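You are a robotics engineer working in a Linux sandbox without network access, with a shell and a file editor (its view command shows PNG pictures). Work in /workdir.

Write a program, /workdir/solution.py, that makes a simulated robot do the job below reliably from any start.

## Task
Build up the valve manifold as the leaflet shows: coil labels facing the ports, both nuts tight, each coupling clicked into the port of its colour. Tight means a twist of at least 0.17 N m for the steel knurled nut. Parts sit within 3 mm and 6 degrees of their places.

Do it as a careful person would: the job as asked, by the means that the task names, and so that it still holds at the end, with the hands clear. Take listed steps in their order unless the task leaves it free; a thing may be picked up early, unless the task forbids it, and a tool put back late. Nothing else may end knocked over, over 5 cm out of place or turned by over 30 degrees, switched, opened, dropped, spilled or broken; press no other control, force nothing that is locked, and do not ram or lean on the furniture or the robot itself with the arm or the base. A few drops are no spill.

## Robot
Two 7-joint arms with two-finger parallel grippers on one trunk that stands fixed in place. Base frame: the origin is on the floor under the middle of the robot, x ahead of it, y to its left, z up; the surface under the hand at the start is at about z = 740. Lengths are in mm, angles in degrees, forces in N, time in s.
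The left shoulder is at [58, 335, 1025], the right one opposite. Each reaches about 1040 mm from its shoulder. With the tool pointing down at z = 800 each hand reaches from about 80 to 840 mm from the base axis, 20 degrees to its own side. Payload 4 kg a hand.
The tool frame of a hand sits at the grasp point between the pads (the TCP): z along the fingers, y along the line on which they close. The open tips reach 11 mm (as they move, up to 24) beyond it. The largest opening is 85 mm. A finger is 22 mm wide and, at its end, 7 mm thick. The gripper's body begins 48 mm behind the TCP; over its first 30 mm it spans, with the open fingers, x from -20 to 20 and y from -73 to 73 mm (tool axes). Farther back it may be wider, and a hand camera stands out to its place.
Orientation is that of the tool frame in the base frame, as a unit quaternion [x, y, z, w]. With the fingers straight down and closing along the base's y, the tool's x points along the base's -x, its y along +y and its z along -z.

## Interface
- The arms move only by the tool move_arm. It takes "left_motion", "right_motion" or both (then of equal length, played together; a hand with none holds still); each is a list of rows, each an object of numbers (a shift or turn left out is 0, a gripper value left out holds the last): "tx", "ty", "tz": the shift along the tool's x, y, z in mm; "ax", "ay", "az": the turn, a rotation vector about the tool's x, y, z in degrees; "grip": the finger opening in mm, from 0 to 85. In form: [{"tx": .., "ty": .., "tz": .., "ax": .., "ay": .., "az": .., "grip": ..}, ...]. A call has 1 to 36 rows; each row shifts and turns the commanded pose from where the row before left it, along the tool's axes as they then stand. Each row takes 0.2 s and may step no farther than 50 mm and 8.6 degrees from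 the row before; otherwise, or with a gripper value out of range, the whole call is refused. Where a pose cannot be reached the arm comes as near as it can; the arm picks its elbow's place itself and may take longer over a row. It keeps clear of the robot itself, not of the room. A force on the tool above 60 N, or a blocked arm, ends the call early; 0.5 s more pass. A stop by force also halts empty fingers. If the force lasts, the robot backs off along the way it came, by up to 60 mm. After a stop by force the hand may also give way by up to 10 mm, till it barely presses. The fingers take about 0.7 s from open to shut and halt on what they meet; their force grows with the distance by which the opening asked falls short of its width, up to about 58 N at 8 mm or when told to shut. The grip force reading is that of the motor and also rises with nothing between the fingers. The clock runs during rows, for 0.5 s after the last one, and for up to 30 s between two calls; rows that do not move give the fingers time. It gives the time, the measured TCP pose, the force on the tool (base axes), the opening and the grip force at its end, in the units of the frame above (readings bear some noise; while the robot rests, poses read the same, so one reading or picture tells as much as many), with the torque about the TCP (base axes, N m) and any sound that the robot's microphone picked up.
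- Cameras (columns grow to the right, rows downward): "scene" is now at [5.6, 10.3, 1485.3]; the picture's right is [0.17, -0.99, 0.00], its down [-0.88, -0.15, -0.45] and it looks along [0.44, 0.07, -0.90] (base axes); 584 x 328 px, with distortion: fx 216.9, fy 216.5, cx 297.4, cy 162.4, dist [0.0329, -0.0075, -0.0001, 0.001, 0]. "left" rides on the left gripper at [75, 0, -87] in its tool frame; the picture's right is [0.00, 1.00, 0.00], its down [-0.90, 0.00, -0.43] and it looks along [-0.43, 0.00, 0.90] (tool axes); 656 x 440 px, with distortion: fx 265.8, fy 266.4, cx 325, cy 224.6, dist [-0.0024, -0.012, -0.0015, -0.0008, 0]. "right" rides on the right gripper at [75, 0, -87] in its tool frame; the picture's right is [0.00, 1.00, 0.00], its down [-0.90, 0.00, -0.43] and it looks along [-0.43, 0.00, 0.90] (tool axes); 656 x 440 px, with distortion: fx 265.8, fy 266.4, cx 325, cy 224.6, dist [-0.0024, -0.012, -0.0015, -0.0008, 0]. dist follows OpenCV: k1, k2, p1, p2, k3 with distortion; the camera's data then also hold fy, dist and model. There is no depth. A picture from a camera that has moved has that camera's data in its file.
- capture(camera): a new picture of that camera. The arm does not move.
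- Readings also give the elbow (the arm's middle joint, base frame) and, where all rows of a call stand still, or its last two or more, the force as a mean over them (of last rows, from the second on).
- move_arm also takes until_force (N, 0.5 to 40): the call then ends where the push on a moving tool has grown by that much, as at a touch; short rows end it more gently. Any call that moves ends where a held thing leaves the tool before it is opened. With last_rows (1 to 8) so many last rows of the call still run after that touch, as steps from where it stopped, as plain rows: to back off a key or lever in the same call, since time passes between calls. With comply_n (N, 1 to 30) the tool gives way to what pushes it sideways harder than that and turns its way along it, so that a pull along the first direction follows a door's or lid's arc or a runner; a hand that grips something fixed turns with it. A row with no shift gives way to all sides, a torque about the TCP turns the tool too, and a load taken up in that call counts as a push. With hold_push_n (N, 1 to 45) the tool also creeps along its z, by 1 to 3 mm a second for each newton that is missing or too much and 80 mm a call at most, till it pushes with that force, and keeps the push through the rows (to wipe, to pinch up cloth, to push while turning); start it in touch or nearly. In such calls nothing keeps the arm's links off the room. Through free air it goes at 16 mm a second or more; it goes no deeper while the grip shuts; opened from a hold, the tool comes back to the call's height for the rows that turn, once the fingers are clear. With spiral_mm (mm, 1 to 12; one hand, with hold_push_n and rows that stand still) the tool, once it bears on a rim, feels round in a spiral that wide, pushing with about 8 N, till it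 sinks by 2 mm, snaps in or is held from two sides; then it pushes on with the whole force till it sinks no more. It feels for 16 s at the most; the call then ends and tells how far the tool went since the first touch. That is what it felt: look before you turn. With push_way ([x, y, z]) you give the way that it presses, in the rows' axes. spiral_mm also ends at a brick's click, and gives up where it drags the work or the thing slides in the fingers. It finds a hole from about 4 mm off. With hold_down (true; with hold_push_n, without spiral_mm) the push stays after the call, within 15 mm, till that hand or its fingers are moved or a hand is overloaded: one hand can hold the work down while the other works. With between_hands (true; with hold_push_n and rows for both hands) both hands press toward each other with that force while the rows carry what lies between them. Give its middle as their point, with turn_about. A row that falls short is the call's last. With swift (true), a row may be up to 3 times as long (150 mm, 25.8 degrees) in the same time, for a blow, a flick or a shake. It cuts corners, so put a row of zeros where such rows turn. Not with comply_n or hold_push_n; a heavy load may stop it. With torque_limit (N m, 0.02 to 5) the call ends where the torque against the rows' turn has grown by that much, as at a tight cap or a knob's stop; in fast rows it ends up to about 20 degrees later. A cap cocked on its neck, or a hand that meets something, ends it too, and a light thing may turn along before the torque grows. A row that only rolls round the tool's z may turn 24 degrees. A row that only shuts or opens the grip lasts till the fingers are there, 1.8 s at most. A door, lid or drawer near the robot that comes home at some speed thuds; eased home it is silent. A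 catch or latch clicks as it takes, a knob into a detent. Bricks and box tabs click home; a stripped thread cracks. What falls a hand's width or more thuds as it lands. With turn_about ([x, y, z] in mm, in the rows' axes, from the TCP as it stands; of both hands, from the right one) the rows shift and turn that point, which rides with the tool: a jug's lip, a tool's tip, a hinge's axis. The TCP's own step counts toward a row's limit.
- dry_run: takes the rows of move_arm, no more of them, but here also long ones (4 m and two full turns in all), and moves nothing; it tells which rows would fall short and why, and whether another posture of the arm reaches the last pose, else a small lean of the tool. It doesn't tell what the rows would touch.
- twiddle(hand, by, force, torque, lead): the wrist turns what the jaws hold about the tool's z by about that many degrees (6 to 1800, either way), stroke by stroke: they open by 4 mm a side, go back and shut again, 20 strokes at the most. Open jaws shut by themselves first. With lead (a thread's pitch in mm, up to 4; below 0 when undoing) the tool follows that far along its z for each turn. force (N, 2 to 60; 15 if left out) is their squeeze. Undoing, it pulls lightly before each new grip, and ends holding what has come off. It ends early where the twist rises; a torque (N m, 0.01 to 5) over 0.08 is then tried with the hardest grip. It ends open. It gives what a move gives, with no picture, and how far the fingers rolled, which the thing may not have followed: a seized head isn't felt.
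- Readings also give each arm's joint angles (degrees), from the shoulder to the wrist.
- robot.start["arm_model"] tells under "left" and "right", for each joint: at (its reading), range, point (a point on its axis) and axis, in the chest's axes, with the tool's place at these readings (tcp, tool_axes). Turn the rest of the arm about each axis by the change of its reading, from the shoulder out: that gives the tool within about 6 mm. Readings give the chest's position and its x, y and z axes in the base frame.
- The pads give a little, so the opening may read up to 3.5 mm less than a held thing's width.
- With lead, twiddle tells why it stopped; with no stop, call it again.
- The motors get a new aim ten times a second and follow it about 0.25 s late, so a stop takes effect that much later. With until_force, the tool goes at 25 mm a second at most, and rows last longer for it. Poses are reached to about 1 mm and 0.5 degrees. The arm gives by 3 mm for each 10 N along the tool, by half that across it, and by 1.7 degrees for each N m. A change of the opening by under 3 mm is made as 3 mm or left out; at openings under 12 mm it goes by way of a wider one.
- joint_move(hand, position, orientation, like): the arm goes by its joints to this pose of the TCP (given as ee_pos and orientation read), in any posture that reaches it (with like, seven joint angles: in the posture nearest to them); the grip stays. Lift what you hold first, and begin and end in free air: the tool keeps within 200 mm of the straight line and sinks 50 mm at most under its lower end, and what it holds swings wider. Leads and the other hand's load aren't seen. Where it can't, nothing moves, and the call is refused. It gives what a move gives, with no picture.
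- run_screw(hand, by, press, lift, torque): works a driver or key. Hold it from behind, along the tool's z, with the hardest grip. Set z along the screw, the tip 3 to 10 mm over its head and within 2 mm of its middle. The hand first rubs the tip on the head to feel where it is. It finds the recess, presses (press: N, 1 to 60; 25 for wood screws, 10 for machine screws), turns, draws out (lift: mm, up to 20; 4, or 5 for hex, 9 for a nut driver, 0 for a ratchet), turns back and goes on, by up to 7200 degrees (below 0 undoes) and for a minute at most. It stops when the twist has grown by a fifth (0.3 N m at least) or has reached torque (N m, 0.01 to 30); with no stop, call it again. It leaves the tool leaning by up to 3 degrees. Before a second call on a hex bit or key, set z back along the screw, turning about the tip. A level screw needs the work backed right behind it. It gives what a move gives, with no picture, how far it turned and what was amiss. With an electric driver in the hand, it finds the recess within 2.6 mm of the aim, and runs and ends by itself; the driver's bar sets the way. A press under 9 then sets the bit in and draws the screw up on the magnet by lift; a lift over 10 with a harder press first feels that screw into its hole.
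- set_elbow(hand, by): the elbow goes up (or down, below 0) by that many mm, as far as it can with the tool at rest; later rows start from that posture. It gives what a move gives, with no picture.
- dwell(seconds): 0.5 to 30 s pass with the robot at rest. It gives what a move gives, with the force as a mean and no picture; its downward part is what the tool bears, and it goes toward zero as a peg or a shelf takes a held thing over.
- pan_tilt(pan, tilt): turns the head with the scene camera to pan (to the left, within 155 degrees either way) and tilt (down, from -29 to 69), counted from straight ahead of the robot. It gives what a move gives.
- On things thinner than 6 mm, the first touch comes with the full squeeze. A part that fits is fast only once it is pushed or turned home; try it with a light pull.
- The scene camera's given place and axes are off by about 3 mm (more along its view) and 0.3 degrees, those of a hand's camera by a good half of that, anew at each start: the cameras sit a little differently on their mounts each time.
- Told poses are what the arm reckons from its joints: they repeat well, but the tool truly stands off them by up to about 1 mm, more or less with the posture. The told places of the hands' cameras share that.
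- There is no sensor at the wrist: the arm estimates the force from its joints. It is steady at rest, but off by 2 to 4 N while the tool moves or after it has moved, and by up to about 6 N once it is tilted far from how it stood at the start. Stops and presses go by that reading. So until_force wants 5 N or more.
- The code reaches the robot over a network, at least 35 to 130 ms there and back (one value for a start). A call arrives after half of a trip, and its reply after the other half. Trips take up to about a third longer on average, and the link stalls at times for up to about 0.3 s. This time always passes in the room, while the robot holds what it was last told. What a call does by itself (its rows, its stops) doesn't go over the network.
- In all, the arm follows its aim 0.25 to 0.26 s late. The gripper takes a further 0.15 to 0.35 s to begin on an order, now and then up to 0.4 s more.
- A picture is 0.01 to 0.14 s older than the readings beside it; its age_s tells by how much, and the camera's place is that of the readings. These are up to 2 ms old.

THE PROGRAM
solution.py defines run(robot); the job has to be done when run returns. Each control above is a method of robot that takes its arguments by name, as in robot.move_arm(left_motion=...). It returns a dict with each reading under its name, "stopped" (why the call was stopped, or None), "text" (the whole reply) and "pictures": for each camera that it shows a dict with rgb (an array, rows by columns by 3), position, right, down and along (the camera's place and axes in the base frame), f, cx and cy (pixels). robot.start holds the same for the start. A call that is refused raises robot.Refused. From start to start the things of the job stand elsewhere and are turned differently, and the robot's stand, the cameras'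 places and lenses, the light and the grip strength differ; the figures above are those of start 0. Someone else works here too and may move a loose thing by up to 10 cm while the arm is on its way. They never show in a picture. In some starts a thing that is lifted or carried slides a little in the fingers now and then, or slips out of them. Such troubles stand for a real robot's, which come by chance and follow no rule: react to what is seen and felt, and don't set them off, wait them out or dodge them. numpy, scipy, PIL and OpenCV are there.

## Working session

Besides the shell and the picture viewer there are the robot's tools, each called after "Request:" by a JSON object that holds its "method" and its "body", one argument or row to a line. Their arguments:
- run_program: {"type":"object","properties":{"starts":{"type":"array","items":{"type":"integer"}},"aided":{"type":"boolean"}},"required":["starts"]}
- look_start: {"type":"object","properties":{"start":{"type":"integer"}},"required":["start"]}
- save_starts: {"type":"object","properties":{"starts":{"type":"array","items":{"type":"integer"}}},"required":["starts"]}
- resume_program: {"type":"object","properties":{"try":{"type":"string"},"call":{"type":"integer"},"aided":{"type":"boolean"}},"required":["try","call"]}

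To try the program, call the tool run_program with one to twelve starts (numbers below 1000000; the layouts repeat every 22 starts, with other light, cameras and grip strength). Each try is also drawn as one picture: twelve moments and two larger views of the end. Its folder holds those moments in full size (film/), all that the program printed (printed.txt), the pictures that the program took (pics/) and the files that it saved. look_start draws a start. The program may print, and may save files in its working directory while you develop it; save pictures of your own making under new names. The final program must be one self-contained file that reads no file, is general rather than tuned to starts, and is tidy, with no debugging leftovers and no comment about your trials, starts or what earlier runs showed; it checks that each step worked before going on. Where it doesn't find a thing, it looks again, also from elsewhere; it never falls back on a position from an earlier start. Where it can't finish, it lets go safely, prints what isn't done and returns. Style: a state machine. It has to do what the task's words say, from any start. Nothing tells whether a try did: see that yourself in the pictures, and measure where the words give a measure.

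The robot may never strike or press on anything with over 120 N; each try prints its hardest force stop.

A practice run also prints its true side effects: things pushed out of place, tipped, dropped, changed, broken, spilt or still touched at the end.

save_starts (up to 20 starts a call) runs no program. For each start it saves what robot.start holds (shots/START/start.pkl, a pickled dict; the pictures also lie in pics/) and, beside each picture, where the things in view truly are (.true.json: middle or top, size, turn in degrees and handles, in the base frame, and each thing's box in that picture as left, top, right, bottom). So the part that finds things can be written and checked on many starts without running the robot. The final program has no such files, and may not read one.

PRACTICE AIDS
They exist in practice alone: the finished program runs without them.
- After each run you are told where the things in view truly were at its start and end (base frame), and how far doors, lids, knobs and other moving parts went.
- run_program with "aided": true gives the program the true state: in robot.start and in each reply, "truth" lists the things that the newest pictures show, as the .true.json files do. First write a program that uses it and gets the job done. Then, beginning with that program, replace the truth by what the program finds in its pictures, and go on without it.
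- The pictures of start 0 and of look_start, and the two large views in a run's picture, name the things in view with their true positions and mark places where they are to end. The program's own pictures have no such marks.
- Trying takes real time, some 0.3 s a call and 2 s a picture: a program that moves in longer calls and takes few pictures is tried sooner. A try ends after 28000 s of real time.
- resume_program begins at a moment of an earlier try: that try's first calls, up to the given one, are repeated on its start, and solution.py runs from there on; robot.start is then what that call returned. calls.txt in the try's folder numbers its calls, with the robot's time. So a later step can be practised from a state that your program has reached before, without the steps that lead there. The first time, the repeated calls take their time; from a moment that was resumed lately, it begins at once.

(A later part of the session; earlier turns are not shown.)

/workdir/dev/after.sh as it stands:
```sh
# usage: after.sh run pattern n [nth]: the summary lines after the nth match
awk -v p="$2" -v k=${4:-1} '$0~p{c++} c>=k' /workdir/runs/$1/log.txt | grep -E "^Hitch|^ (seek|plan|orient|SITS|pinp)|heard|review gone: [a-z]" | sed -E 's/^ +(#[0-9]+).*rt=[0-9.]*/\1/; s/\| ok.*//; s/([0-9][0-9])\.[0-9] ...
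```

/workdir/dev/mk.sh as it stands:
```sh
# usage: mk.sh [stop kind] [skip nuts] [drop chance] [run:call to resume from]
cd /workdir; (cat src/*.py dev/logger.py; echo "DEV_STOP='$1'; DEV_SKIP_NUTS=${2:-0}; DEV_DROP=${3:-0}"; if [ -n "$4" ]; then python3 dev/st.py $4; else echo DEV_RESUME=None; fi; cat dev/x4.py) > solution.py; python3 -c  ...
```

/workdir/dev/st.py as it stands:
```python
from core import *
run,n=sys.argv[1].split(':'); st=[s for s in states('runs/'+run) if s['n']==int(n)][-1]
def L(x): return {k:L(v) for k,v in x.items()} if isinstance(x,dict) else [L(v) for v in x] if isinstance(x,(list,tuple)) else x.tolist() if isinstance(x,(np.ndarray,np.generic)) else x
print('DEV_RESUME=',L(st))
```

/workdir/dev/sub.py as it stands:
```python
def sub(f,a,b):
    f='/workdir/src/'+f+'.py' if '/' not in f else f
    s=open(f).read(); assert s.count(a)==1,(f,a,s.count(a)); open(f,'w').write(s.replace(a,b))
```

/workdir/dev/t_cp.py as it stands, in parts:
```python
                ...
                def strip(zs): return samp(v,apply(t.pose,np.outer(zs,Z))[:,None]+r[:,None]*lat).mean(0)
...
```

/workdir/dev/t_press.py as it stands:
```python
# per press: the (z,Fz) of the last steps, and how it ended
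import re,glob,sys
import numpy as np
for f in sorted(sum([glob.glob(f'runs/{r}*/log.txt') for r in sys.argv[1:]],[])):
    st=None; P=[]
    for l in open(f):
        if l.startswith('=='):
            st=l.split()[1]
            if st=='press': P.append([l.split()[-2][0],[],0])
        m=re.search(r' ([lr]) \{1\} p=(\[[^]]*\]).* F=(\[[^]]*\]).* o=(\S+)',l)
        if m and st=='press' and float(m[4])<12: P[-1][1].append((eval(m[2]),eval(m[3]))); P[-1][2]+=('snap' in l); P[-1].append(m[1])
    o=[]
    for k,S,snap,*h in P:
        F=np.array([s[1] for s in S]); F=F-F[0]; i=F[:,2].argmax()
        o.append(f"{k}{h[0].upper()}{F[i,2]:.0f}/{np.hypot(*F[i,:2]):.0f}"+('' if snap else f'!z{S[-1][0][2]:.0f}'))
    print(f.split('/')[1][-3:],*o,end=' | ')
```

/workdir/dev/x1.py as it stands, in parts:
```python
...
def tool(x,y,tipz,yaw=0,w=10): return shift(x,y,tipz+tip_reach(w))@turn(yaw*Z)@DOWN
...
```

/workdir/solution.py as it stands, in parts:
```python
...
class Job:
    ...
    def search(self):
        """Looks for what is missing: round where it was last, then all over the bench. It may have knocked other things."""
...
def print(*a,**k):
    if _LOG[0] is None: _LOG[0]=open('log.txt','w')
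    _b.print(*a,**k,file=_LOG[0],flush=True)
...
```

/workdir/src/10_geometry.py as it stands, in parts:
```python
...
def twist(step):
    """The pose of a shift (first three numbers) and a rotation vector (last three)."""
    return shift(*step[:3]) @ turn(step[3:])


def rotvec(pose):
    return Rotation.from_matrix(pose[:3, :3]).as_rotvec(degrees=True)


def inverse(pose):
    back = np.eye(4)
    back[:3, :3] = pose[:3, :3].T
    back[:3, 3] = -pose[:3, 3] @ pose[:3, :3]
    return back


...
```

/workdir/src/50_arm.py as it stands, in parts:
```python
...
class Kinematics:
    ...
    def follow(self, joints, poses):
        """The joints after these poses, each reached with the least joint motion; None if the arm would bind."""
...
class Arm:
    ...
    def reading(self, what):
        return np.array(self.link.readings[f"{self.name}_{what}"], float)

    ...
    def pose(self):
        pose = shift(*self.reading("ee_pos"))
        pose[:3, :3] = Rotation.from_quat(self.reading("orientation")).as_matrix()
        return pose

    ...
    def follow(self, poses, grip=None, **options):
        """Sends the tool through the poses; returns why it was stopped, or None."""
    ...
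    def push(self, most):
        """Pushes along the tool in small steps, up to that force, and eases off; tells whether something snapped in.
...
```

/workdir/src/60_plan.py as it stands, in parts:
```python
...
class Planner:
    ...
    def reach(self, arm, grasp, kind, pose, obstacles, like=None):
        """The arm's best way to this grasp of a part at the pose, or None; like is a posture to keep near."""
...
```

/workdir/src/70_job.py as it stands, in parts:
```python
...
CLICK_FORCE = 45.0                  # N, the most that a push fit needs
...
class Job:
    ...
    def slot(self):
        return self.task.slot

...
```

```bash
cd /workdir && python3 dev/t_press.py 021 022; echo; awk '/== press click in green/{c++} c>=1' runs/027_start313/log.txt | cut -c1-190 | sed 's/ j=\[[^]]*\]//; s/ rt=[0-9.]*//' | head -62
```

```text
200 gR21/1 rR27/2 bR17/1 | 201 gR34/2 rR28/0 bR18/1 | 202 gR32/2 rR32/2 bR20/3 | 203 gR28/1 rR17/3 bR25/1 | 204 gR36/2 rR20/3 bR29/0 | 205 gR34/1 rR40/4 bR31/2 | 206 gR36/2 rR35/2 bR43/4 | 207 gR22/1 rR36/3 bR20/3 | 208 gR27/1 rR20/1 bR23/2 | 209 gR27/3 rR26/1 bR24/2 | 210 gR20/2 rR17/2 bR28/2 | 211 gR30/3 rR32/2 bR26/2 | 212 gR29/1 rR15/0 bR29/1 | 213 gR33/1 rR36/2 bR21/1 | 214 gR30/1 rR24/2 bR20/2 | 215 | 216 gR22/2 rR18/1 bR16/1 | 217 gR25/1 rR20/3 bR29/2 | 218 gR20/1 rR33/1 bR22/1 | 219 gR25/3 rR23/1 bR23/2 | 220 gR24/2 rR28/1 bR28/2 | 221 gR18/2 rR25/2 bL44/3 | 222 gR28/1 rR28/1 bR36/2 | 226 gR22/2 rL26/1 bR27/1 | 
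== press click in green coupling
   #368 t=1014.3  l {27} p=[421.1,350.2,1013.2] yaw=-210.1 tilt=0.1 F=[1.9,0.6,0.9] T=[0.04,0.34,-0.23] o=30.4 g=0.1
   #369 t=1018.5  r {16} p=[624.1,-165.0,886.7] yaw=-180.0 tilt=0.1 F=[0.3,0.7,-0.5] T=[-0.13,-0.13,-0.12] o=24.4 g=0.0
   #370 capture right pic113
 review gone: | ok:
 as_seen [623.0,-164.0,767.6] [0.1,0.5,0.3]
   #371 t=1020.3  r {5} p=[623.6,-164.4,848.9] yaw=-180.0 tilt=0.1 F=[0.9,0.7,0.1] T=[-0.07,0.05,0.0] o=24.4 g=0.1
   #372 t=1022.4  r {7,until_force: 12.0} p=[623.2,-163.8,827.5] yaw=-180.0 tilt=0.1 F=[0.7,0.4,-0.4] T=[-0.07,-0.02,-0.06] o=24.4 g=0.0
 lower short 0.3 lat [0.2,0.2]
   #373 t=1023.7  r {1} p=[623.2,-164.0,827.4] yaw=-180.0 tilt=0.3 F=[0.5,0.2,-1.0] T=[-0.15,-0.01,-0.07] o=7.6 g=47.9
   #374 t=1024.7  r {2} p=[623.2,-164.0,827.4] yaw=-180.0 tilt=0.3 F=[0.6,0.2,-1.1] T=[-0.18,0.03,-0.08] o=7.6 g=47.6
   #375 t=1025.5  r {1} p=[623.2,-164.0,827.4] yaw=-180.0 tilt=0.3 F=[-0.5,-0.1,2.0] T=[-0.18,0.05,-0.1] o=7.6 g=47.5
   #376 t=1026.3  r {1} p=[623.7,-163.7,827.2] yaw=-180.0 tilt=0.4 F=[-1.7,0.0,5.6] T=[-0.2,-0.01,-0.16] o=7.6 g=48.0
   #377 t=1027.1  r {1} p=[624.2,-163.9,826.9] yaw=-180.0 tilt=0.6 F=[-1.1,-0.3,7.3] T=[-0.03,-0.1,-0.16] o=7.6 g=47.7
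   #378 t=1027.9  r {1} p=[624.5,-162.9,826.8] yaw=-180.0 tilt=0.8 F=[-0.3,-0.8,9.6] T=[0.11,-0.19,-0.18] o=7.6 g=47.7
   #379 t=1028.7  r {1} p=[623.8,-163.2,824.7] yaw=-179.9 tilt=0.1 F=[1.3,0.9,11.2] T=[-0.03,-0.05,-0.1] o=7.6 g=47.5
   #380 t=1029.5  r {1} p=[623.4,-163.7,824.6] yaw=-180.3 tilt=0.6 F=[1.6,1.4,16.1] T=[-0.03,0.03,-0.09] o=7.6 g=47.1
   #381 t=1030.2  r {1} p=[623.7,-164.6,824.7] yaw=-179.7 tilt=0.2 F=[0.2,0.6,20.6] T=[-0.16,0.07,-0.01] o=7.6 g=47.1
   #382 t=1031.0  r {1} p=[623.9,-164.2,824.5] yaw=-180.2 tilt=0.6 F=[-0.8,-0.4,23.1] T=[0.09,-0.08,-0.09] o=7.6 g=47.0
   #383 t=1031.8  r {1} p=[623.8,-164.1,824.3] yaw=-180.3 tilt=0.7 F=[-1.3,-1.8,26.0] T=[0.2,-0.13,-0.1] o=7.6 g=47.8
   #384 t=1032.6  r {1} p=[624.0,-163.5,824.3] yaw=-179.8 tilt=0.4 F=[0.3,-2.2,27.8] T=[0.21,0.07,-0.05] o=7.6 g=47.3
   #385 t=1033.4  r {1} p=[623.8,-163.1,824.0] yaw=-179.7 tilt=0.5 F=[-0.6,-1.8,32.1] T=[0.17,0.0,-0.06] o=7.6 g=47.3
   #386 t=1034.2  r {1} p=[623.8,-163.0,823.8] yaw=-180.1 tilt=0.7 F=[-0.4,-0.1,34.9] T=[0.25,0.01,-0.09] o=7.6 g=46.4
   #387 t=1035.0  r {1} p=[623.8,-163.0,823.6] yaw=-179.9 tilt=0.3 F=[0.3,1.2,36.6] T=[0.14,0.01,-0.04] o=7.6 g=46.8
   #388 t=1035.8  r {1} p=[623.8,-164.0,823.1] yaw=-179.9 tilt=0.4 F=[-0.9,1.0,39.2] T=[0.15,0.05,-0.04] o=7.6 g=46.7
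   #389 t=1036.5  r {1} p=[623.8,-164.1,823.0] yaw=-180.3 tilt=0.4 F=[-1.8,0.9,44.0] T=[0.05,0.03,-0.04] o=7.6 g=47.1
   #390 t=1037.3  r {1} p=[623.7,-164.0,822.9] yaw=-180.5 tilt=0.5 F=[-1.7,0.3,46.7] T=[0.04,0.0,-0.05] o=7.6 g=46.3
   #391 t=1038.1  r {1} p=[623.7,-164.2,822.9] yaw=-179.8 tilt=0.3 F=[-3.0,-0.6,49.0] T=[0.05,0.0,-0.1] o=7.6 g=47.2
   #392 t=1039.0  r {1} p=[623.6,-163.9,822.8] yaw=-179.8 tilt=0.6 F=[-3.1,-0.6,53.2] T=[-0.02,-0.03,-0.1] o=7.6 g=47.3
   #393 t=1040.4  r {4} p=[623.0,-163.9,823.0] yaw=-180.2 tilt=0.4 F=[-0.1,0.6,-0.3] T=[-0.15,0.09,-0.07] o=7.6 g=47.4
   #394 t=1041.5  r {1} p=[623.0,-163.9,823.0] yaw=-180.2 tilt=0.3 F=[0.4,1.0,-0.1] T=[-0.2,0.0,-0.11] o=24.8 g=0.1
   #395 t=1043.3  r {6} p=[622.5,-163.9,883.1] yaw=-180.2 tilt=0.4 F=[0.6,-1.1,-1.2] T=[0.14,0.0,-0.13] o=24.8 g=0.1
Hitch: the green coupling did not click
== recover click in green coupling
== search click in green coupling
== press click in green coupling
   #396 t=1044.7  r {4} p=[622.3,-164.5,887.3] yaw=-180.2 tilt=0.4 F=[0.7,-0.1,-1.7] T=[0.01,-0.01,-0.13] o=24.8 g=0.0
   #397 capture right pic114
 review gone: | ok:
 as_seen [623.2,-163.9,767.7] [0.4,0.7,0.4]
   #398 t=1046.5  r {5} p=[623.1,-163.6,848.4] yaw=-180.1 tilt=0.3 F=[1.0,-0.3,1.2] T=[0.05,0.1,-0.15] o=24.8 g=0.1
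   #399 t=1048.5  r {7,until_force: 12.0} p=[622.9,-163.3,827.2] yaw=-180.1 tilt=0.3 F=[0.9,-0.1,1.6] T=[0.01,0.07,-0.09] o=24.8 g=0.1
 lower short -0.1 lat [-0.3,0.6]
   #400 t=1049.9  r {1} p=[622.9,-163.2,827.2] yaw=-180.1 tilt=0.3 F=[0.9,0.0,1.4] T=[0.04,0.02,-0.07] o=7.2 g=47.1
   #401 t=1050.9  r {2} p=[622.9,-163.2,827.2] yaw=-180.1 tilt=0.3 F=[0.8,0.2,1.5] T=[0.03,0.07,-0.08] o=7.2 g=46.8
   #402 t=1051.7  r {1} p=[622.9,-163.2,827.2] yaw=-180.1 tilt=0.3 F=[-0.3,-0.3,4.6] T=[0.03,0.13,-0.09] o=7.2 g=47.1
   #403 t=1052.5  r {1} p=[622.9,-163.2,827.2] yaw=-180.1 tilt=0.3 F=[-1.8,-0.8,8.9] T=[-0.02,0.2,-0.11] o=7.2 g=46.8
   #404 t=1053.3  r {1} p=[623.1,-163.1,827.2] yaw=-180.1 tilt=0.2 F=[-2.8,-1.2,12.2] T=[-0.03,0.19,-0.08] o=7.2 g=47.3
   #405 t=1054.1  r {1} p=[623.3,-163.5,826.9] yaw=-180.1 tilt=0.2 F=[-2.8,-0.4,14.8] T=[-0.05,0.18,-0.1] o=7.2 g=47.6
   #406 t=1054.9  r {1} p=[623.5,-163.4,826.8] yaw=-180.2 tilt=0.2 F=[-3.7,-2.1,19.2] T=[-0.08,0.15,-0.1] o=7.2 g=47.4
   #407 t=1055.7  r {1} p=[624.1,-163.1,826.8] yaw=-179.9 tilt=0.4 F=[-4.1,-2.1,20.9] T=[-0.15,0.2,-0.03] o=7.2 g=47.2
   #408 t=1056.4  r {1} p=[624.1,-163.1,826.8] yaw=-179.9 tilt=0.5 F=[-2.1,-1.4,23.9] T=[-0.15,0.16,-0.04] o=7.2 g=47.0
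   #409 t=1057.2  r {1} p=[624.4,-162.9,826.7] yaw=-180.5 tilt=0.3 F=[-1.8,-1.7,25.6] T=[-0.12,0.02,-0.02] o=7.2 g=47.3
   #410 t=1058.0  r {1} p=[624.3,-162.9,826.7] yaw=-180.2 tilt=0.2 F=[-0.5,-1.6,29.6] T=[-0.06,-0.06,-0.14] o=7.2 g=46.9
   #411 t=1058.8  r {1} p=[624.2,-162.9,826.6] yaw=-180.1 tilt=0.3 F=[0.2,-1.9,31.8] T=[-0.08,-0.04,-0.09] o=7.2 g=47.0
   #412 t=1059.6  r {1} p=[624.1,-162.9,826.6] yaw=-180.1 tilt=0.4 F=[1.0,-1.1,34.1] T=[-0.1,-0.11,-0.02] o=7.2 g=47.5
   #413 t=1060.4  r {1} p=[624.0,-163.1,826.4] yaw=-179.8 tilt=0.5 F=[2.0,-1.5,38.4] T=[-0.07,-0.14,-0.11] o=7.2 g=47.2
   #414 t=1061.2  r {1} p=[620.7,-164.3,819.9] yaw=-180.5 tilt=0.8 F=[1.3,-1.6,35.1] T=[-0.12,0.03,-0.11] o=7.6 g=48.0 heard: snap
   #415 t=1062.5  r {4} p=[620.7,-164.1,819.9] yaw=-180.1 tilt=0.5 F=[-2.2,-0.3,2.3] T=[-0.06,0.28,-0.1] o=7.6 g=48.3
   #416 t=1064.2  r {1} p=[620.7,-164.1,819.9] yaw=-180.1 tilt=0.5 F=[1.4,0.8,0.7] T=[-0.11,0.13,-0.13] o=24.0 g=0.0
   #417 t=1065.9  r {6} p=[623.0,-163.6,880.5] yaw=-180.1 tilt=0.3 F=[0.9,0.0,-2.7] T=[0.11,0.11,-0.05] o=24.0 g=0.0
== verify click in green coupling
```

```bash
cd /workdir && cat > dev/e_push.py <<'EOF'
from sub import sub
sub('50_arm','''        The arm yields sideways under the load, so each step also sets the tool back on its line.
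        What still sticks at the full force is rocked a little."""
        line, idle = self.pose, self.reading("contact_force")
        for _ in range(24):
            miss = inverse(self.pose) @ line
            stopped = self.follow([self.aim @ twist((miss[0, 3], miss[1, 3], 2.5, *rotvec(miss)))])
            snapped = "snap" in self.link.readings["text"]
            if snapped or stopped or norm(self.reading("contact_force") - idle) > most:
                break
''','''        The arm tends sideways under the load, so each step also sets the tool back on its line and takes off
        the side force. What still sticks at the full force is rocked a little."""
        line, idle, force = self.pose, self.reading("contact_force"), np.zeros(3)
        for _ in range(24):
            miss = inverse(self.pose) @ line
            aside = miss[:3, 3] + SIDE_GIVE * force @ line[:3, :3]
            stopped = self.follow([self.aim @ twist((*aside[:2], 2.5, *rotvec(miss)))])
            snapped, force = "snap" in self.link.readings["text"], self.reading("contact_force") - idle
            if snapped or stopped or norm(force) > most:
                break
''')
sub('50_arm','''TOUCH = 12.0                        # N
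''','''TOUCH = 12.0                        # N
SIDE_GIVE = 0.15                    # mm for each N across the tool
''')
sub('70_job','''            clicked = arm.push(CLICK_FORCE + 6)
''','''            clicked = arm.push(CLICK_FORCE + 6)
            self.slot.proud = max(0, self.slot.proud + arm.pose[2, 3] - self.reach.tool[2, 3])
''')
EOF
python3 dev/e_push.py && bash dev/mk.sh "red coupling" 0 0 027_start312:415
```

```text
(no output)
```

Request:
{"method": "resume_program", "body": {
  "try": "027_start312",
  "call": 415,
  "aided": true
}}

```text
start 312: the program ran to its end; ended at 1130 s after 24 calls; force stops 0; side effects: none; picture: runs/030_start312/film.png
truly, at the start (base frame, mm): valve plunger middle [399.0, 75.0, 758.0], turned -153.0 degrees; brass core tube middle [664.0, -59.0, 765.0], turned 48.0 degrees; black solenoid coil middle [657.0, -387.0, 758.0], turned 118.0 degrees; valve plunger middle [676.0, -264.0, 758.0], turned -19.0 degrees; brass core tube middle [473.0, -162.0, 765.0], turned 158.0 degrees; black solenoid coil middle [777.0, -440.0, 758.0], turned -15.0 degrees; valve plunger middle [525.0, 160.0, 758.0], turned 131.0 degrees; brass core tube middle [623.0, 199.0, 765.0], turned -32.0 degrees; black solenoid coil middle [413.0, -288.0, 758.0], turned 13.0 degrees; red clamp bar middle [710.0, -230.0, 746.0], turned -90.0 degrees; blue outlet coupling middle [479.0, -277.0, 748.0], turned -62.0 degrees; red outlet coupling middle [519.0, -137.0, 748.0], turned 69.0 degrees; green outlet coupling middle [419.0, -101.0, 748.0], turned -180.0 degrees; steel knurled nut middle [655.0, -508.0, 748.0], turned 158.0 degrees; steel knurled nut middle [724.0, -370.0, 748.0], turned 79.0 degrees; valve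 parts holder middle [555.0, 45.0, 749.0], turned -90.0 degrees
truly, at the end (base frame, mm): brass core tube middle [617.0, -210.0, 790.0], turned 49.0 degrees; black solenoid coil middle [623.0, -156.0, 788.0], turned -90.0 degrees; brass core tube middle [617.0, -156.0, 790.0], turned 158.0 degrees; black solenoid coil middle [623.0, -264.0, 788.0], turned -90.0 degrees; brass core tube middle [616.0, -264.0, 790.0], turned -122.0 degrees; black solenoid coil middle [624.0, -210.0, 788.0], turned -90.0 degrees; red clamp bar middle [618.0, -211.0, 812.0], turned -90.0 degrees; blue outlet coupling middle [479.0, -277.0, 748.0], turned -62.0 degrees; red outlet coupling middle [519.0, -137.0, 748.0], turned 69.0 degrees; green outlet coupling middle [573.0, -264.0, 781.0], turned 163.0 degrees; steel knurled nut middle [617.0, -112.0, 827.0], turned -158.0 degrees; steel knurled nut middle [617.0, -308.0, 826.0], turned 75.0 degrees; valve parts holder middle [555.0, 45.0, 749.0], turned -90.0 degrees; manifold leaflet middle [902.0, -110.0, 873.0], turned -85.0 degrees
tasks left 5 hitches 0
```

```bash
cd /workdir && cut -c1-190 runs/030_start312/log.txt | sed 's/ j=\[[^]]*\]//; s/ rt=[0-9.]*//; s/ T=\[[^]]*\]//; s/ t=[0-9.]* //' | sed -n 8,34p; bash dev/mk.sh "red coupling" 0 0 027_start313:367
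```

```text
 lower short 0.0 lat [0.2,0.3]
   #5 r {1} p=[573.2,-263.4,826.0] yaw=-179.9 tilt=0.2 F=[0.0,2.3,-0.2] o=7.7 g=48.4
   #6 r {2} p=[573.2,-263.4,826.0] yaw=-179.9 tilt=0.2 F=[0.0,2.4,-0.2] o=7.7 g=48.7
   #7 r {1} p=[573.3,-263.4,826.0] yaw=-179.9 tilt=0.2 F=[-1.2,2.2,3.3] o=7.7 g=48.8
   #8 r {1} p=[573.5,-263.3,826.0] yaw=-179.9 tilt=0.1 F=[-2.9,1.6,8.4] o=7.7 g=48.1
   #9 r {1} p=[573.8,-263.2,825.9] yaw=-179.9 tilt=0.1 F=[-2.5,1.4,11.3] o=7.7 g=48.8
   #10 r {1} p=[573.9,-263.3,824.1] yaw=-179.9 tilt=0.6 F=[-1.1,2.1,10.9] o=7.7 g=48.4
   #11 r {1} p=[574.3,-263.2,824.1] yaw=-179.8 tilt=0.3 F=[-0.2,0.5,15.6] o=7.7 g=49.1
   #12 r {1} p=[574.1,-263.4,824.0] yaw=-180.2 tilt=0.3 F=[0.2,0.6,19.7] o=7.7 g=49.0
   #13 r {1} p=[573.9,-263.3,823.9] yaw=-179.7 tilt=0.1 F=[0.8,1.8,21.7] o=7.7 g=48.5
   #14 r {1} p=[573.9,-263.6,823.1] yaw=-180.1 tilt=0.3 F=[-1.0,0.4,26.5] o=7.7 g=48.6
   #15 r {1} p=[573.8,-263.8,823.0] yaw=-179.7 tilt=0.3 F=[-0.9,-0.2,26.5] o=7.7 g=48.2
   #16 r {1} p=[573.0,-263.5,821.5] yaw=-180.1 tilt=0.1 F=[-0.2,-0.8,29.1] o=7.7 g=48.5
   #17 r {1} p=[573.2,-263.8,821.1] yaw=-179.7 tilt=0.2 F=[-2.0,1.2,35.6] o=7.7 g=47.9
   #18 r {1} p=[573.1,-263.8,821.0] yaw=-179.8 tilt=0.0 F=[-1.9,1.2,38.9] o=7.7 g=49.0
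   #19 r {1} p=[573.3,-263.5,820.9] yaw=-180.1 tilt=0.3 F=[-3.3,1.4,42.2] o=7.7 g=48.9
   #20 r {1} p=[571.5,-263.6,816.3] yaw=-180.2 tilt=0.5 F=[-3.9,0.0,39.2] o=7.7 g=48.3 heard: snap
   #21 r {4} p=[571.3,-263.9,816.3] yaw=-180.2 tilt=0.3 F=[-3.4,-0.3,0.9] o=7.7 g=47.9
   #22 r {1} p=[573.2,-263.4,816.2] yaw=-180.2 tilt=0.3 F=[0.3,1.2,-0.6] o=24.8 g=0.0
   #23 r {6} p=[573.2,-263.5,876.7] yaw=-180.2 tilt=0.3 F=[0.0,-0.1,-0.3] o=24.8 g=0.1
== verify click in green coupling
   #24 capture right pic1
 as_seen [573.0,-263.6,758.9] [0.6,0.7,0.4]
 SITS True 1 green coupling 0.47 [-0.2,-0.1,0.5] [-0.2,-0.6,-0.0]
== choose fit red coupling
```

Request:
{"method": "resume_program", "body": {
  "try": "027_start313",
  "call": 367,
  "aided": true
}}

```text
start 313: the program ran to its end; ended at 1048 s after 29 calls; force stops 0; side effects: none; picture: runs/031_start313/film.png
truly, at the start (base frame, mm): valve plunger middle [726.0, 112.0, 758.0], turned -44.0 degrees; brass core tube middle [539.0, -117.0, 765.0], turned -99.0 degrees; black solenoid coil middle [666.0, -313.0, 758.0], turned -56.0 degrees; valve plunger middle [496.0, -55.0, 758.0], turned 10.0 degrees; brass core tube middle [547.0, -52.0, 765.0], turned 98.0 degrees; black solenoid coil middle [623.0, -441.0, 758.0], turned 81.0 degrees; valve plunger middle [678.0, 322.0, 758.0], turned 124.0 degrees; brass core tube middle [463.0, 113.0, 765.0], turned 119.0 degrees; black solenoid coil middle [462.0, -187.0, 758.0], turned -84.0 degrees; red clamp bar middle [775.0, -166.0, 746.0], turned 90.0 degrees; blue outlet coupling middle [456.0, 39.0, 748.0], turned -165.0 degrees; red outlet coupling middle [810.0, 251.0, 748.0], turned -82.0 degrees; green outlet coupling middle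 [543.0, 23.0, 748.0], turned 30.0 degrees; steel knurled nut middle [796.0, -329.0, 748.0], turned 174.0 degrees; steel knurled nut middle [575.0, -277.0, 748.0], turned -17.0 degrees; valve parts holder middle [605.0, 145.0, 749.0], turned -90.0 degrees
truly, at the end (base frame, mm): brass core tube middle [667.0, -164.0, 790.0], turned -98.0 degrees; black solenoid coil middle [674.0, -110.0, 788.0], turned -90.0 degrees; brass core tube middle [667.0, -57.0, 790.0], turned 83.0 degrees; black solenoid coil middle [673.0, -164.0, 788.0], turned -90.0 degrees; brass core tube middle [667.0, -110.0, 790.0], turned 103.0 degrees; black solenoid coil middle [674.0, -57.0, 788.0], turned -90.0 degrees; red clamp bar middle [667.0, -111.0, 812.0], turned 90.0 degrees; blue outlet coupling middle [456.0, 39.0, 748.0], turned -165.0 degrees; red outlet coupling middle [810.0, 251.0, 748.0], turned -82.0 degrees; green outlet coupling middle [623.0, -164.0, 781.0], turned 179.0 degrees; steel knurled nut middle [667.0, -208.0, 826.0], turned -159.0 degrees; steel knurled nut middle [667.0, -12.0, 826.0], turned 8.0 degrees; manifold leaflet middle [957.0, -106.0, 873.0], turned -90.0 degrees; valve parts holder middle [605.0, 145.0, 749.0], turned -90.0 degrees
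tasks left 5 hitches 0
```

```bash
cd /workdir && cat src/*.py > solution.py && cp solution.py solution_clean_032.py && rm -rf src_bak_032 && cp -r src src_bak_032 && python3 - <<'EOF'
import ast,re,collections
s=open('solution.py').read(); t=ast.parse(s)
defs=set()
for n in ast.walk(t):
    if isinstance(n,(ast.FunctionDef,ast.ClassDef)): defs.add(n.name)
for n in t.body:
    if isinstance(n,ast.Assign):
        for x in ast.walk(n):
            if isinstance(x,ast.Name) and isinstance(x.ctx,ast.Store): defs.add(x.id)
    if isinstance(n,(ast.Import,ast.ImportFrom)):
        for a in n.names: defs.add(a.asname or a.name)
w=collections.Counter(re.findall(r'\w+',s))
print('unused',[d for d in defs if w[d]<2])
print('prints',[l.strip() for l in s.splitlines() if 'print(' in l])
print('files',[l.strip() for l in s.splitlines() if re.search(r'\bopen\(|pickle|truth|imwrite|\.save',l)])
print('long',max(len(l) for l in s.splitlines()), len(s.splitlines()))
EOF
python3 -c "import solution" && python3 -m pyflakes solution.py 2>/dev/null; sed -n 1,16p solution.py; grep -n -i "trial\|earlier\| run [0-9]\|start [0-9]\|layout\|debug\|TODO" solution.py
```

```text
unused []
prints ['def footprint(body):', 'covered = cv2.filter2D(share, -1, footprint(Thing(kind, stance))) > (0.7 if kind.colour == "steel" else 0.45)', 'print(f"Hitch: {hitch}")', 'print(f"A {slot.kind.name} does not seem to sit in its place.")', 'print(f"Not done: {task.verb} {task.slot.kind.name if task.slot else \'\'}")', 'print("The manifold is built up.")']
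files []
long 135 2071
"""Builds up the valve manifold: plungers, core tubes, coils, clamp bar, nuts, couplings."""
import re
from contextlib import suppress
from copy import copy
from dataclasses import dataclass, replace
from functools import cached_property, lru_cache
from itertools import permutations, product

import cv2
import numpy as np
from numpy.linalg import norm
from scipy.spatial import ConvexHull
from scipy.spatial.transform import Rotation

# ---------------------------------------------------------------- geometry
# Poses are 4 x 4 matrices; lengths are in mm, angles in degrees.
```

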